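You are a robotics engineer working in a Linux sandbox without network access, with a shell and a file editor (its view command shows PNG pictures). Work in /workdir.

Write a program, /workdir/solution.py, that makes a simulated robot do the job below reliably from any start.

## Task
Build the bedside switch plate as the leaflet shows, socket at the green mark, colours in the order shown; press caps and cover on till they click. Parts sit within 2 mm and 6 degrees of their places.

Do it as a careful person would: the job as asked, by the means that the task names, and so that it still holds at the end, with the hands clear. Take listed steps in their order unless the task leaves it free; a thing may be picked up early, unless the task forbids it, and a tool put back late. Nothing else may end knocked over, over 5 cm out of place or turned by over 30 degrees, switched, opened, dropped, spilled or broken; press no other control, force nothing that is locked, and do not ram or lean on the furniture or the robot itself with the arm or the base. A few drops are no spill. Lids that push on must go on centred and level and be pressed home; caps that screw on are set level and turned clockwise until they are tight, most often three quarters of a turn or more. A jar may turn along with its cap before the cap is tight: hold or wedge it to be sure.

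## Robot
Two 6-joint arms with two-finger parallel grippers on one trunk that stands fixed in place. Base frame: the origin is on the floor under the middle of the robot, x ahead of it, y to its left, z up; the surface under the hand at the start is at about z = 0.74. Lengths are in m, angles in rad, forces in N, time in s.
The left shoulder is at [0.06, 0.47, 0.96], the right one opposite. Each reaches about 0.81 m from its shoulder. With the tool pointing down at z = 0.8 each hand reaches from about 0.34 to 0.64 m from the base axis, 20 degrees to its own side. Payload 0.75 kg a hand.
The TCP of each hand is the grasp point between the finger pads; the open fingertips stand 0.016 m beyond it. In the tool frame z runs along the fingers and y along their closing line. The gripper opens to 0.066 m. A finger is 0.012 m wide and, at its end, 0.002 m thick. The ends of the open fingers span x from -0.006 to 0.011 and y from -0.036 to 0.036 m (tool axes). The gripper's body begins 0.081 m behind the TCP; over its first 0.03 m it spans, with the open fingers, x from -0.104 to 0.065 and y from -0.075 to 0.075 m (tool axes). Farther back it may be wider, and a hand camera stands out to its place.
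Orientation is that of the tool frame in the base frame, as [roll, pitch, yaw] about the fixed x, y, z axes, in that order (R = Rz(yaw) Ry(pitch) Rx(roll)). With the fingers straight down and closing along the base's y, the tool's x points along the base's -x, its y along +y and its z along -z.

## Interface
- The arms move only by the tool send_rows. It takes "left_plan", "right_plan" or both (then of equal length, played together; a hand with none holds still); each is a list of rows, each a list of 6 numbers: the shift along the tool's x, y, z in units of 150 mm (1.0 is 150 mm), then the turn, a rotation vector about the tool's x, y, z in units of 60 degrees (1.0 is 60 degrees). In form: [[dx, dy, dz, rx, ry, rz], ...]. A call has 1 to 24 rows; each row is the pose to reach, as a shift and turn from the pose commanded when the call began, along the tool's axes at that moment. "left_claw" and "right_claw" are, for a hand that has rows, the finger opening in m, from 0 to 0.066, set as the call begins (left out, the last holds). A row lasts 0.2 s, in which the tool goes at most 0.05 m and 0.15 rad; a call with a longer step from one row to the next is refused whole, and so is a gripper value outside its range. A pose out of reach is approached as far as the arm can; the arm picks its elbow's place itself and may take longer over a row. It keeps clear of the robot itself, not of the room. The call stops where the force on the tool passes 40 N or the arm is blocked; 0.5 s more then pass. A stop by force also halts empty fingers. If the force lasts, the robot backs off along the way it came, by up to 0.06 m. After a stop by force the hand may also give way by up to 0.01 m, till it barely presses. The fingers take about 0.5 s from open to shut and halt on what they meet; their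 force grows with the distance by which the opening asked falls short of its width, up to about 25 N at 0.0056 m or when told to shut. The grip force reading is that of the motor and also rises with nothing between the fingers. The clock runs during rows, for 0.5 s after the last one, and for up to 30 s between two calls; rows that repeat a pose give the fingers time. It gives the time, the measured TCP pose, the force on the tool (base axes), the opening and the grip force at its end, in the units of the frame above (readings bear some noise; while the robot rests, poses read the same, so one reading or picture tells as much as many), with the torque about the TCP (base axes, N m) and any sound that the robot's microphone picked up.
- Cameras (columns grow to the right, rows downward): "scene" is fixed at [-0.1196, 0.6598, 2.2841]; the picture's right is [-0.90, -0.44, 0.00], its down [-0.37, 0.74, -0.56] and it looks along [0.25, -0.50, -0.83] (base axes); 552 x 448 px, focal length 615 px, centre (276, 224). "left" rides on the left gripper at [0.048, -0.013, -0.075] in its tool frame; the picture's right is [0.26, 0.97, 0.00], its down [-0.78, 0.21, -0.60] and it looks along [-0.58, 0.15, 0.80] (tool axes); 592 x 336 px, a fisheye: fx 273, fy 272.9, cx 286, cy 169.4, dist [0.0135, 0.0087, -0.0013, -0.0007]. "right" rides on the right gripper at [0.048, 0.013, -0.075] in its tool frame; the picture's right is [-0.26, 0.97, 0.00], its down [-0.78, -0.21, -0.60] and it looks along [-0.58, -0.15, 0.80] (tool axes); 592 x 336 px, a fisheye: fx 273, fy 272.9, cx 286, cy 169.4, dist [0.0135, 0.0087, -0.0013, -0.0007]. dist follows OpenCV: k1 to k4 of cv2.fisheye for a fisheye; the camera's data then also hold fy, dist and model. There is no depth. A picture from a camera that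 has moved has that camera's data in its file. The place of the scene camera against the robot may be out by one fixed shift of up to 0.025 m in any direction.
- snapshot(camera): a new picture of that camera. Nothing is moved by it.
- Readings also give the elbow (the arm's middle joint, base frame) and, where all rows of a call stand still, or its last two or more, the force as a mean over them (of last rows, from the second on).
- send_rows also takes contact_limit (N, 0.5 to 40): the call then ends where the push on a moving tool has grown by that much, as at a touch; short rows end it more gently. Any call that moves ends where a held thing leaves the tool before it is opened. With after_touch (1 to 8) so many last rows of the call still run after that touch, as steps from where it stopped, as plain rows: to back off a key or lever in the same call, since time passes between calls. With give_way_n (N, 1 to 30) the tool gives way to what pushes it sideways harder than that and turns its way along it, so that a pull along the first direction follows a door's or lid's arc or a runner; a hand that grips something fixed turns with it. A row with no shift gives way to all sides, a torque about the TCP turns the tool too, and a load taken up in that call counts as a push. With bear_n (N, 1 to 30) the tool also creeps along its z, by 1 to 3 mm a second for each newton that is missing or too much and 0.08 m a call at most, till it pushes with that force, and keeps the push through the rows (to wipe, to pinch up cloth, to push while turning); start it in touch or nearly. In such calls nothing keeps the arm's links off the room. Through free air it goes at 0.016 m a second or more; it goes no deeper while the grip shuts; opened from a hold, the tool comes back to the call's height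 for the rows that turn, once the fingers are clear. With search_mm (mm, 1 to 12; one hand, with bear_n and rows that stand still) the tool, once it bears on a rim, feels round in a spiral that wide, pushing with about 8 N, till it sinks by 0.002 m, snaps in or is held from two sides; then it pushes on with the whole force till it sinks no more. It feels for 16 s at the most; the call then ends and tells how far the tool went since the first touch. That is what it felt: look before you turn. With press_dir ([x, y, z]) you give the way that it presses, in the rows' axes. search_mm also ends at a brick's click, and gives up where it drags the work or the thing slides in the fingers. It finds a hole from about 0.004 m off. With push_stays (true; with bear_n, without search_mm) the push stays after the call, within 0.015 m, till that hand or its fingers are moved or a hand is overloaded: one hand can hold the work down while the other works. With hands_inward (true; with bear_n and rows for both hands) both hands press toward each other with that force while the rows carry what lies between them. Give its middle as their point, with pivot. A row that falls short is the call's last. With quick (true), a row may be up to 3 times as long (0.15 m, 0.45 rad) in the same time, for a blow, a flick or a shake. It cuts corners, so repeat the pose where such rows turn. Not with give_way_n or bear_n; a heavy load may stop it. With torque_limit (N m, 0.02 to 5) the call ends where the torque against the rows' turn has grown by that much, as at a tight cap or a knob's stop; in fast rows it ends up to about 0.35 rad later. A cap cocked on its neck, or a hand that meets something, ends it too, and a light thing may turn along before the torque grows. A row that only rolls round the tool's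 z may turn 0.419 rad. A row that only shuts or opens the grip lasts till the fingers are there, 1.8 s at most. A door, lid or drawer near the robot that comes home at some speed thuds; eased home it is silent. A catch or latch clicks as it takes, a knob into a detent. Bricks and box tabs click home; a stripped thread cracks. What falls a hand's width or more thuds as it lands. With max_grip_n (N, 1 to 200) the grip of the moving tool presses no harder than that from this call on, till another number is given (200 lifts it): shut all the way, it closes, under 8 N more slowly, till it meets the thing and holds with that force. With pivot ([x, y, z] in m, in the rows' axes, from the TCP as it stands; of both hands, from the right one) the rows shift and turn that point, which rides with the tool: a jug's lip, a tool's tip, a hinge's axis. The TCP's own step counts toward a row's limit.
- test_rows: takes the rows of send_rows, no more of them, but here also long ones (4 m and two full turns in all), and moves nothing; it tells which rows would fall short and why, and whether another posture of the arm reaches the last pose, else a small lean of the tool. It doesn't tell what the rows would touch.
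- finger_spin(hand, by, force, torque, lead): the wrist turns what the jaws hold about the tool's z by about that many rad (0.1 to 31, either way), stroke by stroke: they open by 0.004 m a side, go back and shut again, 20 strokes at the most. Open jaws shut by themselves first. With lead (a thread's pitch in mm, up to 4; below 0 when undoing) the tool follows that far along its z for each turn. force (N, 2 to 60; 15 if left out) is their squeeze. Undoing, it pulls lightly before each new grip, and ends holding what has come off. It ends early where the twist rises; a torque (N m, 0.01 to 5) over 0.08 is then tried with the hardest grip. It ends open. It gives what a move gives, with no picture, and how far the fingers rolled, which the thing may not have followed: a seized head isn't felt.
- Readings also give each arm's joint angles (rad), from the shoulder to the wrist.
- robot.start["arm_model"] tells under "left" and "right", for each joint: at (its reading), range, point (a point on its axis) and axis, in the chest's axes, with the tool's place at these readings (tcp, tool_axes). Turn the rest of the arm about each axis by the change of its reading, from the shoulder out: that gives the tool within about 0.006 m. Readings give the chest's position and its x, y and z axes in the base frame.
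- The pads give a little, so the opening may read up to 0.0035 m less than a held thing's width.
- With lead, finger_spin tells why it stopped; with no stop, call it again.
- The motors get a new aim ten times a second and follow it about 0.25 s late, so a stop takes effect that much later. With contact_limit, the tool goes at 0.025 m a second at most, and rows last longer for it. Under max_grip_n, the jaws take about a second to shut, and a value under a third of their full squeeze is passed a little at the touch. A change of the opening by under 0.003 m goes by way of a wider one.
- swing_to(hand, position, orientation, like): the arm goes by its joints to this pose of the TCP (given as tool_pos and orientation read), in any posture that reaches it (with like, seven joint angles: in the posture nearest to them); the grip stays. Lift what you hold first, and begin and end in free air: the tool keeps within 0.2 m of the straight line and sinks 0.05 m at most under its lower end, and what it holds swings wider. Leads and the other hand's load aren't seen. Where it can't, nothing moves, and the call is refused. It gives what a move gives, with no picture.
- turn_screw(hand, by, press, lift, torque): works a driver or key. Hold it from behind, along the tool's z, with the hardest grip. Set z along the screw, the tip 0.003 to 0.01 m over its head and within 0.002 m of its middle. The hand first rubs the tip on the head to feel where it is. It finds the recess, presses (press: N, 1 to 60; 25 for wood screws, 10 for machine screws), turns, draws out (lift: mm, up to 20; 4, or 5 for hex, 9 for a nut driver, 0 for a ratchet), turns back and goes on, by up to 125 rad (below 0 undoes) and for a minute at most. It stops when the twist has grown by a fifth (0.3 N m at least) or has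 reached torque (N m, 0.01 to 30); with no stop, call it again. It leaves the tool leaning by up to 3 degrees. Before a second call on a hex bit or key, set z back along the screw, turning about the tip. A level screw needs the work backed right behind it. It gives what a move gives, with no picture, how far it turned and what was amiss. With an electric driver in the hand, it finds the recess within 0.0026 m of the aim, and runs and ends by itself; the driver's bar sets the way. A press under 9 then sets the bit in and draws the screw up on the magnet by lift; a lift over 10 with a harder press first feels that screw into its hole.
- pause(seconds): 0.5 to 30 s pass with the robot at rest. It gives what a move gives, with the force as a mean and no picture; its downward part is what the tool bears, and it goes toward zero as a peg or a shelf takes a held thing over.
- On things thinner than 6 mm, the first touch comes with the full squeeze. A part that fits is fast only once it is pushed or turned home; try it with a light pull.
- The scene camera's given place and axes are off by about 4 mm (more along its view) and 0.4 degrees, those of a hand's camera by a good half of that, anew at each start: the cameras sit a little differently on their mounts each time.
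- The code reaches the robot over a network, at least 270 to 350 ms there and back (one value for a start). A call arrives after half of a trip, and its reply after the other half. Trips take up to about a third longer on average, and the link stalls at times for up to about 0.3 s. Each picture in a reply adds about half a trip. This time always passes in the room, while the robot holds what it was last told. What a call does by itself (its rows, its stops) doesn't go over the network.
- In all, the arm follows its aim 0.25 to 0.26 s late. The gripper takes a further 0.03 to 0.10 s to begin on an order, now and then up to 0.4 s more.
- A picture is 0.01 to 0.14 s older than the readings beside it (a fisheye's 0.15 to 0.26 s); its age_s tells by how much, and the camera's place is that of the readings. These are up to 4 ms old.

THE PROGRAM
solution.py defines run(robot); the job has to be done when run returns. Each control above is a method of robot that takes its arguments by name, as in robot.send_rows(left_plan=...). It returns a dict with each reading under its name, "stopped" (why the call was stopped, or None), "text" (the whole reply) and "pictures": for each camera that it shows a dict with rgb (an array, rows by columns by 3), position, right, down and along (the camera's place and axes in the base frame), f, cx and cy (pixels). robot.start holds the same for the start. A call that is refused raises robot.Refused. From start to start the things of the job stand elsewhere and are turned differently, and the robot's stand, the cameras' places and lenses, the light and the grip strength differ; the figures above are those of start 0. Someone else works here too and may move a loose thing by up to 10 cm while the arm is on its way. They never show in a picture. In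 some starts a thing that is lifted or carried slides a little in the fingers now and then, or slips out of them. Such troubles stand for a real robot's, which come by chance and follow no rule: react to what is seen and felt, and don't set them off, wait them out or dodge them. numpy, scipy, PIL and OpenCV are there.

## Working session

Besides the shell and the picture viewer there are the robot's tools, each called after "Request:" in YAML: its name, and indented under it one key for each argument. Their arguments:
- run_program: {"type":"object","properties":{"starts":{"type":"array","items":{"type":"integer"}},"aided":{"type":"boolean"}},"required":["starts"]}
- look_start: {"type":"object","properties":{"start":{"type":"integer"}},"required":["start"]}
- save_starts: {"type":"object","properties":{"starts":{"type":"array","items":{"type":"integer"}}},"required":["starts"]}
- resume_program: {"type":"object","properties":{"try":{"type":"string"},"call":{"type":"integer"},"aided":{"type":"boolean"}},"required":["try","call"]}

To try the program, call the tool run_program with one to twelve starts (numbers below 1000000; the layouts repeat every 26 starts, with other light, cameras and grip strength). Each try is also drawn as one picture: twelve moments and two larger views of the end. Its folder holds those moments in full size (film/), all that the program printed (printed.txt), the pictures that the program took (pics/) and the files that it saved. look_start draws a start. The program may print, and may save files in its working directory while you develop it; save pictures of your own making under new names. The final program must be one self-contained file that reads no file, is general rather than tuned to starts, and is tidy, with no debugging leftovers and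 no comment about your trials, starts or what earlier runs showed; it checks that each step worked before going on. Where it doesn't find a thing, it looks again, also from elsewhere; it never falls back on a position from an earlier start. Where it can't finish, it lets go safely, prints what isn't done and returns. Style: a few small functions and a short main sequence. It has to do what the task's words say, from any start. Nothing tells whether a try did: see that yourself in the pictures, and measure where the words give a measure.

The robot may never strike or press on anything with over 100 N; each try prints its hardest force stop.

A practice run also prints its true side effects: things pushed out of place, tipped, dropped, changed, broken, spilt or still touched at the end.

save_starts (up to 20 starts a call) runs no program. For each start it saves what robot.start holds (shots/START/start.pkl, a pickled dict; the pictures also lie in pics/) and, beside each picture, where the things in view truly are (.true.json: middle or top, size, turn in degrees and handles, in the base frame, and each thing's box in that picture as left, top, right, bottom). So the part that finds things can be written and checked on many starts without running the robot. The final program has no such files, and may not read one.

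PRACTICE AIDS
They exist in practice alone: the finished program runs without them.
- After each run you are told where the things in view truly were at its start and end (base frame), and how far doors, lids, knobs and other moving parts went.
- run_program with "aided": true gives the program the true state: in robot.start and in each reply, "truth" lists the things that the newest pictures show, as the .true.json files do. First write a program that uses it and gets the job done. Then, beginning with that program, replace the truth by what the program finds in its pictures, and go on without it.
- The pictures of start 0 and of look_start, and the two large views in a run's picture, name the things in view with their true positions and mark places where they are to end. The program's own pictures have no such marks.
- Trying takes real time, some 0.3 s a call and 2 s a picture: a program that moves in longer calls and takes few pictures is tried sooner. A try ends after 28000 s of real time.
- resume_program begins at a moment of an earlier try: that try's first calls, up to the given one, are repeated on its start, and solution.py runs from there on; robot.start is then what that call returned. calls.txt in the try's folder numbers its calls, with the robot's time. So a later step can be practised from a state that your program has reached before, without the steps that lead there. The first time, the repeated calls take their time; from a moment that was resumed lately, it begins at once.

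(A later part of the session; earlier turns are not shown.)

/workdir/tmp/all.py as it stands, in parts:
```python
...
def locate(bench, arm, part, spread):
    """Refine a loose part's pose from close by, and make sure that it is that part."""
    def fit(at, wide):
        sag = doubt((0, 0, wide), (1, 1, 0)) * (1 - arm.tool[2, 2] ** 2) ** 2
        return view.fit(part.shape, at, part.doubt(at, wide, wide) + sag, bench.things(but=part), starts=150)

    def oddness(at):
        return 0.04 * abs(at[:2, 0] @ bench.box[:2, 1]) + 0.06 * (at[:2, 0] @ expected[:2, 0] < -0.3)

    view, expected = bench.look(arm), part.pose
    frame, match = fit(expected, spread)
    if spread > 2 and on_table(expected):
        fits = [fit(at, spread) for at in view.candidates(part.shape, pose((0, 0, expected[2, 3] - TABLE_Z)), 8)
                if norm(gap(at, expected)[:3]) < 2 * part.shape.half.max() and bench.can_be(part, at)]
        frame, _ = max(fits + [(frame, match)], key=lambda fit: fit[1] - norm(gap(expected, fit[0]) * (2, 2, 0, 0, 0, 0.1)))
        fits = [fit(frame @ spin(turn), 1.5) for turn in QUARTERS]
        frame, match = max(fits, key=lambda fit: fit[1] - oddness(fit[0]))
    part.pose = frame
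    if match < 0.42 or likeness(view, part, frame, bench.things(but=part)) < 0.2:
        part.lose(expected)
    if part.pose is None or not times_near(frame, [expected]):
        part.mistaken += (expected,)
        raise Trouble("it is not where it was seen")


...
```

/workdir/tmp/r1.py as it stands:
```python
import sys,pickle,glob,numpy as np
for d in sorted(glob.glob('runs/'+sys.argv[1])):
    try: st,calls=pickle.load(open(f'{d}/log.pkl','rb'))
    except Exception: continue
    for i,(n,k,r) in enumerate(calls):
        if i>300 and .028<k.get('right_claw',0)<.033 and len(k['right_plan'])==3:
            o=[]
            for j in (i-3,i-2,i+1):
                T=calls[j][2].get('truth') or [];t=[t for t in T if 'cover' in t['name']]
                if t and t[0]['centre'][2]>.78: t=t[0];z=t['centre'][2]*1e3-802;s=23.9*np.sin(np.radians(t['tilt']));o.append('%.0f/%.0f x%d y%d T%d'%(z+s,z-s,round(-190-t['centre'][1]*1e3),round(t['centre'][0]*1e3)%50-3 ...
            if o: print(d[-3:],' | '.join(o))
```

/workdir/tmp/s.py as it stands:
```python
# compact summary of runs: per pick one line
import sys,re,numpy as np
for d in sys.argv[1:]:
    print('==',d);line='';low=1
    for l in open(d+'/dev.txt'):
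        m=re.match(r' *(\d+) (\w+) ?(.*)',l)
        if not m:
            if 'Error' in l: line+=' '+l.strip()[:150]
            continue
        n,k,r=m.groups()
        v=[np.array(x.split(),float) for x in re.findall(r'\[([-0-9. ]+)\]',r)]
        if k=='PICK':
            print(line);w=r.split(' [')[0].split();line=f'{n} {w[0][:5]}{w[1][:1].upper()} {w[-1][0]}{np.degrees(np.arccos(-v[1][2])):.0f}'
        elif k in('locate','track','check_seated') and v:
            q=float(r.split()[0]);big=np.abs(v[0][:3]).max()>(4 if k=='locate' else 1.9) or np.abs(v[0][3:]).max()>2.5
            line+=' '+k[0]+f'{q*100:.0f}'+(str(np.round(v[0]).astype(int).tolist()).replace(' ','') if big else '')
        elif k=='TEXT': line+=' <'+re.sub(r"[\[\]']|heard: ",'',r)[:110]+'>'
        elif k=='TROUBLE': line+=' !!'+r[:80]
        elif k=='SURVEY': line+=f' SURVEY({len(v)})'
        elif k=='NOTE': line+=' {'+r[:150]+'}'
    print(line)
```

Request:
run_program:
  starts: [243,246,262,263,265,266,267,268,272,273,275,276]
  aided: true

```text
start 243: the program ran to its end; ended at 1132 s after 532 calls; force stops 0; side effects: none; picture: runs/037_start243/film.png
truly, at the start (base frame, m): grid frame middle [0.302, -0.027, 0.754], turned -83.0 degrees; wide socket module middle [0.627, -0.011, 0.757], turned -116.0 degrees; pilot lamp module middle [0.547, -0.009, 0.757], turned -83.0 degrees; switch module middle [0.424, -0.003, 0.757], turned -85.0 degrees; switch module middle [0.424, 0.076, 0.757], turned -66.0 degrees; switch module middle [0.432, 0.168, 0.757], turned -121.0 degrees; switch module middle [0.311, 0.147, 0.757], turned -74.0 degrees; switch module middle [0.63, 0.14, 0.757], turned -102.0 degrees; socket face middle [0.515, -0.473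, 0.746], turned -67.0 degrees; orange lens middle [0.405, -0.465, 0.746], turned -79.0 degrees; red rocker middle [0.449, -0.562, 0.746], turned -76.0 degrees; black rocker middle [0.542, -0.409, 0.746], turned -95.0 degrees; white rocker middle [0.27, -0.496, 0.746], turned -92.0 degrees; blue rocker middle [0.382, -0.529, 0.746], turned -120.0 degrees; black rocker middle [0.437, -0.361, 0.746], turned -103.0 degrees; cover plate middle [0.308, -0.321, 0.757], turned -88.0 degrees
truly, at the end (base frame, m): grid frame middle [0.486, -0.189, 0.794], turned -90.0 degrees; pilot lamp module middle [0.486, -0.267, 0.79], turned -90.0 degrees; switch module middle [0.486, -0.244, 0.79], turned -90.0 degrees; socket face middle [0.486, -0.122, 0.805], turned -90.0 degrees; orange lens middle [0.486, -0.267, 0.805], turned -90.0 degrees; red rocker middle [0.486, -0.156, 0.805], turned -90.0 degrees; black rocker middle [0.486, -0.178, 0.805], turned -90.0 degrees; white rocker middle [0.486, -0.2, 0.805], turned -90.0 degrees; blue rocker middle [0.486, -0.222, 0.805], turned -90.0 degrees; black rocker middle [0.486, -0.244, 0.805], turned -90.0 degrees; cover plate middle [0.485, -0.19, 0.802], turned -90.0 degrees; blue dispenser pump head middle [0.405, 0.32, 0.896], slid to -0.0 (shut 0.0, open 0.011); blue dispenser pump middle [0.405, 0.325, 0.811], turned -90.0 degrees; brass thumb nut middle [0.295, 0.32, 0.747], turned 90.0 degrees; frame rest middle [0.308, -0.321, 0.746], turned -88.0 degrees; black dispenser pump head middle [0.475, 0.32, 0.896], slid to -0.0 (shut 0.0, open 0.011)
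truly, parts that move: blue dispenser pump head slides from 0 (shut) to 11 (open) mm: -0 at the start, -0 to -0 on the way, -0 at the end; black dispenser pump head slides from 0 (shut) to 11 (open) mm: -0 at the start, -0 to -0 on the way, -0 at the end

start 246: the program ran to its end; ended at 1150 s after 577 calls; force stops 0; side effects: none; picture: runs/037_start246/film.png
truly, at the start (base frame, m): grid frame middle [0.357, -0.061, 0.754], turned -78.0 degrees; wide socket module middle [0.552, 0.085, 0.757], turned -76.0 degrees; pilot lamp module middle [0.573, -0.004, 0.757], turned -105.0 degrees; switch module middle [0.474, 0.016, 0.757], turned -99.0 degrees; switch module middle [0.475, 0.077, 0.757], turned -106.0 degrees; switch module middle [0.49, 0.176, 0.757], turned -107.0 degrees; switch module middle [0.317, 0.135, 0.757], turned -62.0 degrees; switch module middle [0.556, 0.164, 0.757], turned -109.0 degrees; socket face middle [0.658, -0.367, 0.746], turned -102.0 degrees; orange lens middle [0.524, -0.464, 0.746], turned -87.0 degrees; red rocker middle [0.434, -0.54, 0.746], turned -98.0 degrees; black rocker middle [0.549, -0.423, 0.746], turned -87.0 degrees; white rocker middle [0.313, -0.494, 0.746], turned -57.0 degrees; blue rocker middle [0.621, -0.469, 0.746], turned -107.0 degrees; black rocker middle [0.477, -0.392, 0.746], turned -112.0 degrees; cover plate middle [0.368, -0.322, 0.757], turned -92.0 degrees
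truly, at the end (base frame, m): grid frame middle [0.536, -0.19, 0.794], turned -90.0 degrees; pilot lamp module middle [0.536, -0.268, 0.79], turned -90.0 degrees; switch module middle [0.536, -0.245, 0.79], turned -90.0 degrees; socket face middle [0.536, -0.123, 0.805], turned -90.0 degrees; orange lens middle [0.536, -0.268, 0.805], turned -90.0 degrees; red rocker middle [0.536, -0.156, 0.805], turned -91.0 degrees; black rocker middle [0.536, -0.178, 0.805], turned -90.0 degrees; white rocker middle [0.536, -0.2, 0.805], turned -90.0 degrees; blue rocker middle [0.536, -0.223, 0.805], turned -91.0 degrees; black rocker middle [0.536, -0.245, 0.805], turned -90.0 degrees; cover plate middle [0.535, -0.19, 0.802], turned -90.0 degrees; blue dispenser pump head middle [0.455, 0.32, 0.896], slid to -0.0 (shut 0.0, open 0.011); blue dispenser pump middle [0.455, 0.325, 0.811], turned -90.0 degrees; frame rest middle [0.368, -0.322, 0.746], turned -92.0 degrees; black dispenser pump head middle [0.525, 0.32, 0.896], slid to -0.0 (shut 0.0, open 0.011); black dispenser pump middle [0.525, 0.325, 0.811], turned -90.0 degrees
truly, parts that move: blue dispenser pump head slides from 0 (shut) to 11 (open) mm: -0 at the start, -0 to -0 on the way, -0 at the end; black dispenser pump head slides from 0 (shut) to 11 (open) mm: -0 at the start, -0 to -0 on the way, -0 at the end

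start 262: the program ran to its end; ended at 1053 s after 532 calls; force stops 0; side effects: none; picture: runs/037_start262/film.png
truly, at the start (base frame, m): grid frame middle [0.308, -0.065, 0.754], turned -87.0 degrees; wide socket module middle [0.509, 0.1, 0.757], turned -92.0 degrees; pilot lamp module middle [0.492, 0.039, 0.757], turned -51.0 degrees; switch module middle [0.423, -0.026, 0.757], turned -79.0 degrees; switch module middle [0.41, 0.059, 0.757], turned -83.0 degrees; switch module middle [0.41, 0.146, 0.757], turned -106.0 degrees; switch module middle [0.347, 0.146, 0.757], turned -81.0 degrees; switch module middle [0.614, 0.165, 0.757], turned -84.0 degrees; socket face middle [0.596, -0.476, 0.746], turned -110.0 degrees; orange lens middle [0.451, -0.45, 0.746], turned -65.0 degrees; red rocker middle [0.528, -0.497, 0.746], turned -85.0 degrees; black rocker middle [0.521, -0.384, 0.746], turned -104.0 degrees; white rocker middle [0.401, -0.532, 0.746], turned -118.0 degrees; blue rocker middle [0.517, -0.587, 0.746], turned -98.0 degrees; black rocker middle [0.407, -0.366, 0.746], turned -95.0 degrees; cover plate middle [0.309, -0.342, 0.757], turned -93.0 degrees
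truly, at the end (base frame, m): grid frame middle [0.486, -0.19, 0.794], turned -90.0 degrees; wide socket module middle [0.486, -0.123, 0.79], turned -90.0 degrees; pilot lamp module middle [0.486, -0.267, 0.79], turned -90.0 degrees; switch module middle [0.486, -0.156, 0.79], turned -90.0 degrees; switch module middle [0.486, -0.223, 0.79], turned -90.0 degrees; switch module middle [0.486, -0.201, 0.79], turned -90.0 degrees; switch module middle [0.486, -0.245, 0.79], turned -90.0 degrees; switch module middle [0.486, -0.179, 0.79], turned -90.0 degrees; socket face middle [0.486, -0.123, 0.805], turned -90.0 degrees; orange lens middle [0.486, -0.267, 0.805], turned -90.0 degrees; red rocker middle [0.486, -0.156, 0.805], turned -90.0 degrees; black rocker middle [0.486, -0.245, 0.805], turned -91.0 degrees; white rocker middle [0.486, -0.201, 0.805], turned -90.0 degrees; blue rocker middle [0.486, -0.223, 0.805], turned -90.0 degrees; black rocker middle [0.486, -0.179, 0.805], turned -90.0 degrees; cover plate middle [0.485, -0.19, 0.802], turned -90.0 degrees
truly, parts that move: blue dispenser pump head slides from 0 (shut) to 11 (open) mm: -0 at the start, -0 to -0 on the way, -0 at the end

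start 263: the program ran to its end; ended at 1252 s after 580 calls; force stops 0; side effects: none; picture: runs/037_start263/film.png
truly, at the start (base frame, m): grid frame middle [0.348, -0.03, 0.754], turned -83.0 degrees; wide socket module middle [0.647, 0.037, 0.757], turned -100.0 degrees; pilot lamp module middle [0.566, 0.025, 0.757], turned -66.0 degrees; switch module middle [0.473, 0.023, 0.757], turned -97.0 degrees; switch module middle [0.575, 0.09, 0.757], turned -104.0 degrees; switch module middle [0.491, 0.117, 0.757], turned -64.0 degrees; switch module middle [0.419, 0.164, 0.757], turned -90.0 degrees; switch module middle [0.541, 0.182, 0.757], turned -88.0 degrees; socket face middle [0.551, -0.466, 0.746], turned -67.0 degrees; orange lens middle [0.449, -0.444, 0.746], turned -81.0 degrees; red rocker middle [0.417, -0.543, 0.746], turned -86.0 degrees; black rocker middle [0.563, -0.372, 0.746], turned -86.0 degrees; white rocker middle [0.333, -0.483, 0.746], turned -83.0 degrees; blue rocker middle [0.516, -0.572, 0.746], turned -110.0 degrees; black rocker middle [0.449, -0.403, 0.746], turned -90.0 degrees; cover plate middle [0.34, -0.329, 0.757], turned -93.0 degrees
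truly, at the end (base frame, m): grid frame middle [0.535, -0.191, 0.794], turned -90.0 degrees; pilot lamp module middle [0.536, -0.268, 0.79], turned -90.0 degrees; switch module middle [0.536, -0.201, 0.79], turned -90.0 degrees; switch module middle [0.536, -0.246, 0.79], turned -90.0 degrees; switch module middle [0.536, -0.223, 0.79], turned -90.0 degrees; socket face middle [0.535, -0.124, 0.805], turned -90.0 degrees; orange lens middle [0.536, -0.268, 0.805], turned -90.0 degrees; red rocker middle [0.536, -0.157, 0.805], turned -90.0 degrees; black rocker middle [0.536, -0.179, 0.805], turned -90.0 degrees; white rocker middle [0.536, -0.201, 0.805], turned -90.0 degrees; blue rocker middle [0.536, -0.223, 0.805], turned -90.0 degrees; black rocker middle [0.536, -0.246, 0.805], turned -90.0 degrees; cover plate middle [0.535, -0.19, 0.802], turned -90.0 degrees; blue dispenser pump head middle [0.455, 0.32, 0.896], slid to -0.0 (shut 0.0, open 0.011); blue dispenser pump middle [0.455, 0.325, 0.811], turned -90.0 degrees; brass thumb nut middle [0.345, 0.32, 0.747], turned 90.0 degrees
truly, parts that move: blue dispenser pump head slides from 0 (shut) to 11 (open) mm: -0 at the start, -0 to -0 on the way, -0 at the end

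start 265: the program ran to its end; ended at 1050 s after 514 calls; force stops 0; side effects: none; picture: runs/037_start265/film.png
truly, at the start (base frame, m): grid frame middle [0.321, -0.048, 0.754], turned -86.0 degrees; wide socket module middle [0.506, 0.094, 0.757], turned -86.0 degrees; pilot lamp module middle [0.514, -0.004, 0.757], turned -83.0 degrees; switch module middle [0.437, 0.019, 0.757], turned -100.0 degrees; switch module middle [0.435, 0.066, 0.757], turned -97.0 degrees; switch module middle [0.412, 0.143, 0.757], turned -112.0 degrees; switch module middle [0.341, 0.169, 0.757], turned -77.0 degrees; switch module middle [0.501, 0.199, 0.757], turned -77.0 degrees; socket face middle [0.603, -0.42, 0.746], turned -67.0 degrees; orange lens middle [0.417, -0.439, 0.746], turned -96.0 degrees; red rocker middle [0.434, -0.511, 0.746], turned -82.0 degrees; black rocker middle [0.491, -0.435, 0.746], turned -115.0 degrees; white rocker middle [0.311, -0.497, 0.746], turned -84.0 degrees; blue rocker middle [0.639, -0.543, 0.746], turned -82.0 degrees; black rocker middle [0.452, -0.384, 0.746], turned -96.0 degrees; cover plate middle [0.314, -0.324, 0.757], turned -85.0 degrees
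truly, at the end (base frame, m): grid frame middle [0.485, -0.19, 0.794], turned -90.0 degrees; pilot lamp module middle [0.485, -0.267, 0.79], turned -90.0 degrees; switch module middle [0.485, -0.245, 0.79], turned -91.0 degrees; switch module middle [0.485, -0.2, 0.79], turned -90.0 degrees; switch module middle [0.486, -0.179, 0.79], turned -90.0 degrees; switch module middle [0.486, -0.223, 0.79], turned -90.0 degrees; switch module middle [0.486, -0.156, 0.79], turned -90.0 degrees; socket face middle [0.486, -0.123, 0.805], turned -90.0 degrees; orange lens middle [0.485, -0.267, 0.805], turned -90.0 degrees; red rocker middle [0.486, -0.156, 0.805], turned -90.0 degrees; black rocker middle [0.486, -0.179, 0.805], turned -90.0 degrees; white rocker middle [0.485, -0.2, 0.805], turned -90.0 degrees; blue rocker middle [0.486, -0.223, 0.805], turned -89.0 degrees; black rocker middle [0.485, -0.245, 0.805], turned -90.0 degrees; cover plate middle [0.485, -0.19, 0.802], turned -90.0 degrees; blue dispenser pump head middle [0.405, 0.32, 0.896], slid to -0.0 (shut 0.0, open 0.011)
truly, parts that move: blue dispenser pump head slides from 0 (shut) to 11 (open) mm: -0 at the start, -0 to -0 on the way, -0 at the end; black dispenser pump head slides from 0 (shut) to 11 (open) mm: -0 at the start, -0 to -0 on the way, -0 at the end; green dispenser pump head slides from 0 (shut) to 11 (open) mm: -0 at the start, -0 to -0 on the way, -0 at the end

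start 266: the program ran to its end; ended at 1089 s after 540 calls; force stops 0; side effects: none; picture: runs/037_start266/film.png
truly, at the start (base frame, m): grid frame middle [0.306, -0.027, 0.754], turned -96.0 degrees; wide socket module middle [0.575, 0.078, 0.757], turned -75.0 degrees; pilot lamp module middle [0.515, -0.003, 0.757], turned -84.0 degrees; switch module middle [0.432, 0.023, 0.757], turned -102.0 degrees; switch module middle [0.411, 0.082, 0.757], turned -124.0 degrees; switch module middle [0.502, 0.097, 0.757], turned -74.0 degrees; switch module middle [0.393, 0.168, 0.757], turned -76.0 degrees; switch module middle [0.471, 0.175, 0.757], turned -117.0 degrees; socket face middle [0.499, -0.485, 0.746], turned -88.0 degrees; orange lens middle [0.457, -0.435, 0.746], turned -95.0 degrees; red rocker middle [0.428, -0.56, 0.746], turned -104.0 degrees; black rocker middle [0.5, -0.393, 0.746], turned -90.0 degrees; white rocker middle [0.396, -0.495, 0.746], turned -85.0 degrees; blue rocker middle [0.638, -0.476, 0.746], turned -107.0 degrees; black rocker middle [0.425, -0.39, 0.746], turned -94.0 degrees; cover plate middle [0.323, -0.345, 0.757], turned -91.0 degrees
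truly, at the end (base frame, m): grid frame middle [0.486, -0.189, 0.794], turned -90.0 degrees; wide socket module middle [0.486, -0.122, 0.79], turned -90.0 degrees; pilot lamp module middle [0.486, -0.267, 0.79], turned -90.0 degrees; switch module middle [0.486, -0.245, 0.79], turned -90.0 degrees; switch module middle [0.486, -0.222, 0.79], turned -90.0 degrees; switch module middle [0.486, -0.178, 0.79], turned -90.0 degrees; switch module middle [0.486, -0.156, 0.79], turned -90.0 degrees; socket face middle [0.486, -0.122, 0.805], turned -90.0 degrees; orange lens middle [0.486, -0.267, 0.805], turned -90.0 degrees; red rocker middle [0.486, -0.156, 0.805], turned -90.0 degrees; black rocker middle [0.486, -0.178, 0.805], turned -90.0 degrees; white rocker middle [0.486, -0.2, 0.805], turned -90.0 degrees; blue rocker middle [0.486, -0.222, 0.805], turned -90.0 degrees; black rocker middle [0.486, -0.245, 0.805], turned -90.0 degrees; cover plate middle [0.485, -0.19, 0.802], turned -90.0 degrees; blue dispenser pump head middle [0.405, 0.32, 0.896], slid to -0.0 (shut 0.0, open 0.011)
truly, parts that move: blue dispenser pump head slides from 0 (shut) to 11 (open) mm: -0 at the start, -0 to -0 on the way, -0 at the end

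start 267: the program ran to its end; ended at 1062 s after 541 calls; force stops 0; side effects: none; picture: runs/037_start267/film.png
truly, at the start (base frame, m): grid frame middle [0.288, -0.025, 0.754], turned -90.0 degrees; wide socket module middle [0.575, 0.059, 0.757], turned -102.0 degrees; pilot lamp module middle [0.514, -0.018, 0.757], turned -76.0 degrees; switch module middle [0.395, 0.007, 0.757], turned -117.0 degrees; switch module middle [0.474, 0.07, 0.757], turned -124.0 degrees; switch module middle [0.449, 0.154, 0.757], turned -92.0 degrees; switch module middle [0.368, 0.137, 0.757], turned -108.0 degrees; switch module middle [0.611, 0.125, 0.757], turned -103.0 degrees; socket face middle [0.521, -0.452, 0.746], turned -104.0 degrees; orange lens middle [0.45, -0.449, 0.746], turned -116.0 degrees; red rocker middle [0.447, -0.535, 0.746], turned -109.0 degrees; black rocker middle [0.564, -0.381, 0.746], turned -79.0 degrees; white rocker middle [0.35, -0.509, 0.746], turned -114.0 degrees; blue rocker middle [0.609, -0.497, 0.746], turned -121.0 degrees; black rocker middle [0.446, -0.384, 0.746], turned -77.0 degrees; cover plate middle [0.302, -0.346, 0.757], turned -93.0 degrees
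truly, at the end (base frame, m): grid frame middle [0.485, -0.19, 0.794], turned -90.0 degrees; wide socket module middle [0.485, -0.123, 0.79], turned -90.0 degrees; pilot lamp module middle [0.485, -0.267, 0.79], turned -90.0 degrees; switch module middle [0.486, -0.178, 0.79], turned -90.0 degrees; switch module middle [0.486, -0.222, 0.79], turned -90.0 degrees; switch module middle [0.486, -0.245, 0.79], turned -90.0 degrees; switch module middle [0.485, -0.2, 0.79], turned -90.0 degrees; socket face middle [0.485, -0.123, 0.805], turned -90.0 degrees; orange lens middle [0.485, -0.267, 0.805], turned -90.0 degrees; red rocker middle [0.486, -0.156, 0.805], turned -90.0 degrees; black rocker middle [0.486, -0.178, 0.805], turned -90.0 degrees; white rocker middle [0.485, -0.2, 0.805], turned -90.0 degrees; blue rocker middle [0.486, -0.222, 0.805], turned -90.0 degrees; black rocker middle [0.486, -0.245, 0.805], turned -90.0 degrees; cover plate middle [0.485, -0.19, 0.802], turned -90.0 degrees; blue dispenser pump head middle [0.405, 0.32, 0.896], slid to -0.0 (shut 0.0, open 0.011)
truly, parts that move: blue dispenser pump head slides from 0 (shut) to 11 (open) mm: -0 at the start, -0 to -0 on the way, -0 at the end

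start 268: the program ran to its end; ended at 1194 s after 581 calls; force stops 0; side effects: none; picture: runs/037_start268/film.png
truly, at the start (base frame, m): grid frame middle [0.282, -0.054, 0.754], turned -91.0 degrees; wide socket module middle [0.496, 0.081, 0.757], turned -93.0 degrees; pilot lamp module middle [0.519, 0.001, 0.757], turned -87.0 degrees; switch module middle [0.44, -0.014, 0.757], turned -114.0 degrees; switch module middle [0.431, 0.057, 0.757], turned -101.0 degrees; switch module middle [0.433, 0.114, 0.757], turned -96.0 degrees; switch module middle [0.352, 0.138, 0.757], turned -62.0 degrees; switch module middle [0.611, 0.118, 0.757], turned -71.0 degrees; socket face middle [0.611, -0.435, 0.746], turned -75.0 degrees; orange lens middle [0.525, -0.498, 0.746], turned -82.0 degrees; red rocker middle [0.386, -0.547, 0.746], turned -103.0 degrees; black rocker middle [0.51, -0.438, 0.746], turned -64.0 degrees; white rocker middle [0.44, -0.482, 0.746], turned -108.0 degrees; blue rocker middle [0.569, -0.56, 0.746], turned -121.0 degrees; black rocker middle [0.503, -0.369, 0.746], turned -74.0 degrees; cover plate middle [0.319, -0.314, 0.757], turned -94.0 degrees
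truly, at the end (base frame, m): grid frame middle [0.485, -0.19, 0.794], turned -90.0 degrees; pilot lamp module middle [0.485, -0.267, 0.79], turned -89.0 degrees; switch module middle [0.485, -0.245, 0.79], turned -90.0 degrees; socket face middle [0.484, -0.123, 0.805], turned -90.0 degrees; orange lens middle [0.485, -0.267, 0.805], turned -89.0 degrees; red rocker middle [0.484, -0.156, 0.805], turned -90.0 degrees; black rocker middle [0.485, -0.245, 0.805], turned -89.0 degrees; white rocker middle [0.485, -0.2, 0.805], turned -90.0 degrees; blue rocker middle [0.484, -0.223, 0.805], turned -89.0 degrees; black rocker middle [0.484, -0.178, 0.805], turned -90.0 degrees; cover plate middle [0.485, -0.19, 0.802], turned -89.0 degrees; blue dispenser pump middle [0.405, 0.325, 0.811], turned -90.0 degrees; brass thumb nut middle [0.295, 0.32, 0.747], turned 90.0 degrees; frame rest middle [0.319, -0.314, 0.746], turned -94.0 degrees; black dispenser pump head middle [0.475, 0.32, 0.896], slid to -0.0 (shut 0.0, open 0.011); brass thumb nut middle [0.295, 0.39, 0.747], turned 90.0 degrees
truly, parts that move: black dispenser pump head slides from 0 (shut) to 11 (open) mm: -0 at the start, -0 to -0 on the way, -0 at the end

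start 272: the program ran to its end; ended at 1151 s after 577 calls; force stops 0; side effects: none; picture: runs/037_start272/film.png
truly, at the start (base frame, m): grid frame middle [0.357, -0.061, 0.754], turned -78.0 degrees; wide socket module middle [0.552, 0.085, 0.757], turned -76.0 degrees; pilot lamp module middle [0.573, -0.004, 0.757], turned -105.0 degrees; switch module middle [0.474, 0.016, 0.757], turned -99.0 degrees; switch module middle [0.475, 0.077, 0.757], turned -106.0 degrees; switch module middle [0.49, 0.176, 0.757], turned -107.0 degrees; switch module middle [0.317, 0.135, 0.757], turned -62.0 degrees; switch module middle [0.556, 0.164, 0.757], turned -109.0 degrees; socket face middle [0.658, -0.367, 0.746], turned -102.0 degrees; orange lens middle [0.524, -0.464, 0.746], turned -87.0 degrees; red rocker middle [0.434, -0.54, 0.746], turned -98.0 degrees; black rocker middle [0.549, -0.423, 0.746], turned -87.0 degrees; white rocker middle [0.313, -0.494, 0.746], turned -57.0 degrees; blue rocker middle [0.621, -0.469, 0.746], turned -107.0 degrees; black rocker middle [0.477, -0.392, 0.746], turned -112.0 degrees; cover plate middle [0.368, -0.322, 0.757], turned -92.0 degrees
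truly, at the end (base frame, m): grid frame middle [0.535, -0.19, 0.794], turned -90.0 degrees; pilot lamp module middle [0.536, -0.267, 0.79], turned -90.0 degrees; switch module middle [0.536, -0.222, 0.79], turned -90.0 degrees; switch module middle [0.536, -0.245, 0.79], turned -90.0 degrees; socket face middle [0.536, -0.123, 0.805], turned -90.0 degrees; orange lens middle [0.536, -0.267, 0.805], turned -90.0 degrees; red rocker middle [0.536, -0.157, 0.805], turned -90.0 degrees; black rocker middle [0.536, -0.178, 0.805], turned -90.0 degrees; white rocker middle [0.536, -0.2, 0.805], turned -90.0 degrees; blue rocker middle [0.536, -0.222, 0.805], turned -89.0 degrees; black rocker middle [0.536, -0.245, 0.805], turned -89.0 degrees; cover plate middle [0.535, -0.19, 0.802], turned -90.0 degrees; blue dispenser pump head middle [0.455, 0.32, 0.896], slid to -0.0 (shut 0.0, open 0.011); blue dispenser pump middle [0.455, 0.325, 0.811], turned -90.0 degrees; frame rest middle [0.368, -0.322, 0.746], turned -92.0 degrees; black dispenser pump head middle [0.525, 0.32, 0.896], slid to -0.0 (shut 0.0, open 0.011)
truly, parts that move: blue dispenser pump head slides from 0 (shut) to 11 (open) mm: -0 at the start, -0 to -0 on the way, -0 at the end; black dispenser pump head slides from 0 (shut) to 11 (open) mm: -0 at the start, -0 to -0 on the way, -0 at the end

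start 273: the program ran to its end; ended at 1034 s after 504 calls; force stops 0; side effects: none; picture: runs/037_start273/film.png
truly, at the start (base frame, m): grid frame middle [0.289, -0.032, 0.754], turned -93.0 degrees; wide socket module middle [0.536, 0.097, 0.757], turned -106.0 degrees; pilot lamp module middle [0.53, 0.011, 0.757], turned -80.0 degrees; switch module middle [0.445, -0.004, 0.757], turned -112.0 degrees; switch module middle [0.431, 0.059, 0.757], turned -103.0 degrees; switch module middle [0.387, 0.171, 0.757], turned -68.0 degrees; switch module middle [0.319, 0.139, 0.757], turned -101.0 degrees; switch module middle [0.461, 0.208, 0.757], turned -76.0 degrees; socket face middle [0.505, -0.469, 0.746], turned -92.0 degrees; orange lens middle [0.411, -0.456, 0.746], turned -73.0 degrees; red rocker middle [0.439, -0.539, 0.746], turned -100.0 degrees; black rocker middle [0.51, -0.385, 0.746], turned -124.0 degrees; white rocker middle [0.318, -0.5, 0.746], turned -63.0 degrees; blue rocker middle [0.461, -0.582, 0.746], turned -98.0 degrees; black rocker middle [0.416, -0.393, 0.746], turned -88.0 degrees; cover plate middle [0.306, -0.323, 0.757], turned -89.0 degrees
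truly, at the end (base frame, m): grid frame middle [0.485, -0.19, 0.794], turned -90.0 degrees; wide socket module middle [0.485, -0.123, 0.79], turned -90.0 degrees; pilot lamp module middle [0.485, -0.268, 0.79], turned -90.0 degrees; switch module middle [0.485, -0.245, 0.79], turned -90.0 degrees; switch module middle [0.485, -0.201, 0.79], turned -90.0 degrees; switch module middle [0.485, -0.179, 0.79], turned -90.0 degrees; switch module middle [0.485, -0.223, 0.79], turned -90.0 degrees; switch module middle [0.485, -0.157, 0.79], turned -90.0 degrees; socket face middle [0.485, -0.123, 0.805], turned -90.0 degrees; orange lens middle [0.485, -0.268, 0.805], turned -90.0 degrees; red rocker middle [0.485, -0.157, 0.805], turned -90.0 degrees; black rocker middle [0.485, -0.245, 0.805], turned -90.0 degrees; white rocker middle [0.485, -0.201, 0.805], turned -90.0 degrees; blue rocker middle [0.485, -0.223, 0.805], turned -90.0 degrees; black rocker middle [0.485, -0.179, 0.805], turned -90.0 degrees; cover plate middle [0.485, -0.19, 0.802], turned -90.0 degrees

start 275: the program ran to its end; ended at 1127 s after 542 calls; force stops 0; side effects: none; picture: runs/037_start275/film.png
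truly, at the start (base frame, m): grid frame middle [0.293, -0.068, 0.754], turned -96.0 degrees; wide socket module middle [0.599, 0.109, 0.757], turned -99.0 degrees; pilot lamp module middle [0.532, -0.003, 0.757], turned -93.0 degrees; switch module middle [0.439, -0.019, 0.757], turned -101.0 degrees; switch module middle [0.385, 0.074, 0.757], turned -84.0 degrees; switch module middle [0.426, 0.141, 0.757], turned -72.0 degrees; switch module middle [0.404, 0.193, 0.757], turned -92.0 degrees; switch module middle [0.511, 0.126, 0.757], turned -98.0 degrees; socket face middle [0.612, -0.49, 0.746], turned -94.0 degrees; orange lens middle [0.533, -0.47, 0.746], turned -83.0 degrees; red rocker middle [0.417, -0.525, 0.746], turned -81.0 degrees; black rocker middle [0.541, -0.387, 0.746], turned -82.0 degrees; white rocker middle [0.425, -0.464, 0.746], turned -70.0 degrees; blue rocker middle [0.531, -0.521, 0.746], turned -108.0 degrees; black rocker middle [0.433, -0.384, 0.746], turned -72.0 degrees; cover plate middle [0.318, -0.348, 0.757], turned -93.0 degrees
truly, at the end (base frame, m): grid frame middle [0.486, -0.19, 0.794], turned -90.0 degrees; pilot lamp module middle [0.486, -0.268, 0.79], turned -90.0 degrees; switch module middle [0.486, -0.201, 0.79], turned -90.0 degrees; switch module middle [0.486, -0.246, 0.79], turned -90.0 degrees; switch module middle [0.486, -0.224, 0.79], turned -90.0 degrees; socket face middle [0.486, -0.123, 0.805], turned -90.0 degrees; orange lens middle [0.486, -0.268, 0.805], turned -90.0 degrees; red rocker middle [0.486, -0.157, 0.805], turned -90.0 degrees; black rocker middle [0.486, -0.179, 0.805], turned -90.0 degrees; white rocker middle [0.486, -0.201, 0.805], turned -91.0 degrees; blue rocker middle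 [0.486, -0.224, 0.805], turned -90.0 degrees; black rocker middle [0.486, -0.246, 0.805], turned -90.0 degrees; cover plate middle [0.485, -0.19, 0.802], turned -90.0 degrees; blue dispenser pump head middle [0.405, 0.32, 0.896], slid to -0.0 (shut 0.0, open 0.011); blue dispenser pump middle [0.405, 0.325, 0.811], turned -90.0 degrees; frame rest middle [0.318, -0.348, 0.746], turned -93.0 degrees
truly, parts that move: blue dispenser pump head slides from 0 (shut) to 11 (open) mm: -0 at the start, -0 to -0 on the way, -0 at the end

start 276: the program ran to its end; ended at 1034 s after 542 calls; force stops 0; side effects: none; picture: runs/037_start276/film.png
truly, at the start (base frame, m): grid frame middle [0.316, -0.081, 0.754], turned -87.0 degrees; wide socket module middle [0.53, 0.074, 0.757], turned -105.0 degrees; pilot lamp module middle [0.54, -0.013, 0.757], turned -102.0 degrees; switch module middle [0.446, -0.021, 0.757], turned -99.0 degrees; switch module middle [0.431, 0.023, 0.757], turned -82.0 degrees; switch module middle [0.416, 0.169, 0.757], turned -75.0 degrees; switch module middle [0.3, 0.139, 0.757], turned -66.0 degrees; switch module middle [0.503, 0.158, 0.757], turned -69.0 degrees; socket face middle [0.499, -0.448, 0.746], turned -80.0 degrees; orange lens middle [0.435, -0.436, 0.746], turned -77.0 degrees; red rocker middle [0.416, -0.49, 0.746], turned -63.0 degrees; black rocker middle [0.498, -0.368, 0.746], turned -87.0 degrees; white rocker middle [0.331, -0.504, 0.746], turned -79.0 degrees; blue rocker middle [0.497, -0.589, 0.746], turned -92.0 degrees; black rocker middle [0.417, -0.386, 0.746], turned -74.0 degrees; cover plate middle [0.313, -0.335, 0.757], turned -89.0 degrees
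truly, at the end (base frame, m): grid frame middle [0.485, -0.19, 0.794], turned -90.0 degrees; pilot lamp module middle [0.485, -0.267, 0.79], turned -90.0 degrees; switch module middle [0.485, -0.245, 0.79], turned -90.0 degrees; switch module middle [0.485, -0.2, 0.79], turned -90.0 degrees; switch module middle [0.484, -0.178, 0.79], turned -90.0 degrees; switch module middle [0.484, -0.223, 0.79], turned -90.0 degrees; socket face middle [0.484, -0.123, 0.805], turned -90.0 degrees; orange lens middle [0.485, -0.267, 0.805], turned -89.0 degrees; red rocker middle [0.484, -0.156, 0.805], turned -90.0 degrees; black rocker middle [0.484, -0.178, 0.805], turned -89.0 degrees; white rocker middle [0.485, -0.2, 0.805], turned -90.0 degrees; blue rocker middle [0.484, -0.223, 0.805], turned -90.0 degrees; black rocker middle [0.485, -0.245, 0.805], turned -90.0 degrees; cover plate middle [0.485, -0.19, 0.802], turned -89.0 degrees; blue dispenser pump middle [0.405, 0.325, 0.811], turned -90.0 degrees; frame rest middle [0.313, -0.335, 0.746], turned -89.0 degrees
truly, parts that move: blue dispenser pump head slides from 0 (shut) to 11 (open) mm: -0 at the start, -0 to -0 on the way, -0 at the end
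```

```bash
cd /workdir; python3 tmp/s.py runs/037_* | cut -c1-250 | grep -E '==|!!|pop|coverP| l5[0-9] l' | tr '\n' ' ' | sed 's/== runs\/037_start/\n/g;s/it is not where it was seen/MOVED/g'; echo; python3 tmp/r1.py '037*'
```

```text
243  <stopped in row 9 (left hand): the arm was blocked; the commanded pose is now the measured one> !!the left arm stopped: stopped in row 9 (left hand): the arm was blocked; the com <stopped in row 9 (left hand): the arm was blocked; the commanded pose 92 sockeM l52 l85 l82 t74 t76 505 coverP r0 l87 l86 t80 t79 t81 t83 c87 <snap> {p9:1:0} 
246 367 sockeF r25 l89 !!MOVED l7 {recover} SURVEY(8) 543 coverP r0 l83 l81 t84 t83 t83 t83 c88[0,-1,6,10,0,0] c91 <snap> {p9:1:0} 
262 477 orangL r0 l88 l88 t94 t93 t88 t86 <snap> <pop> <snap> {p9:1:0} 498 coverP r0 l84 l89 t82 t80 t84 t63 c81[4,-1,1,0,2,1] c81 <snap> {p9:1:0} 
263 110 sockeM l52 l89 l84 t75 t79[0,0,-1,-3,0,0] 202 switcM r0 !!MOVED l25[8,34,0,0,0,-2] {recover} SURVEY(13) 545 coverP r0 l84 l89 t87 t75 t76 t76 c89 {p9:1:0} <snap> {p13:1:0} 
265 487 coverP r0 l81 l81 t83 t83 t85 t85 c85[1,-2,2,-1,0,0] <snap> {p9:1:0} 
266 95 sockeM r0 !!MOVED l26[23,-32,0,0,0,1] {recover} SURVEY(15) 513 coverP r0 l83 l88 t82 t85 t85 t83 c85 <snap> {p9:1:0} 
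267 123 switcM l25 l52 l54 t74 t55 221 switcM l0 l54 l56 t76 t62 482 coverP r0 l84 l86 t85 t84 t76 t74 c96 {p9:1:0} {p13:1:0} {p13:1:0} {p13:1:0} {p13:1:0} {p13:1:0} {p13:1:0} {p13:1:0} {p13:1:0} <snap> {p17:1:0} 
268 399 sockeF r4 l59 l57 t61 t71 t68 t66 <snap> {p9:1:0} 547 coverP r0 l82 l81 t84 t84 t81 t85 c74[0,0,4,0,2,0] c70 <snap> {p9:1:0} 
272 147 switcM r4 !!MOVED l34[-37,12,0,0,0,-101] {recover} SURVEY(14) 550 coverP r0 l83 l83 t85 t86 t88 t89 c92[0,-2,2,0,0,0] <snap> {p9:1:0} 
273 477 coverP r0 l79 l77 t78 t80 t81 t82 c76[-4,-2,4,-2,0,0] <snap> {p9:1:0} 
275 268 switcM l0 l58 l62 t59[0,1,-2,0,-1,0] t71[1,0,3,0,1,0] 306 lampM l40 !!MOVED l28[-36,-2,0,-1,0,19] {recover} SURVEY(9) 515 coverP r0 l84 l87 t79 t81 t81 t79 c84 <snap> {p9:1:0} 
276 508 coverP r0 l80 l82 t87[-2,0,0,0,-1,0] t85 t80 t83 c80[1,1,4,0,3,0] c86 <snap> {p9:1:0} 
243 21/9 x3 y-4 T0 | 20/8 x0 y1 T0 | 1/1 x0 y0 T0
246 23/11 x2 y-3 T0 | 21/9 x-1 y1 T0 | 10/2 x-1 y0 T0
262 23/11 x1 y-4 T0 | 22/10 x-2 y1 T1 | 1/1 x0 y0 T0
263 21/9 x2 y-3 T0 | 20/8 x-2 y1 T0 | 1/1 x-2 y1 T0
265 21/9 x1 y-3 T0 | 20/8 x-1 y1 T0 | 1/1 x0 y0 T0
266 22/10 x2 y-5 T0 | 20/8 x-2 y1 T0 | 1/1 x-2 y1 T0
267 21/9 x2 y-3 T0 | 20/8 x-1 y1 T0 | 1/1 x-2 y2 T0
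268 22/10 x5 y-4 T0 | 21/9 x2 y1 T0 | 7/5 x2 y-1 T0
272 22/10 x1 y-4 T0 | 21/9 x-2 y1 T1 | 1/1 x0 y0 T0
273 21/9 x4 y-4 T0 | 21/9 x0 y1 T0 | 1/1 x0 y0 T0
275 22/10 x3 y-5 T0 | 21/9 x-1 y1 T0 | 1/1 x0 y0 T0
276 21/9 x4 y-4 T0 | 20/8 x1 y1 T0 | 7/5 x1 y0 T0
```

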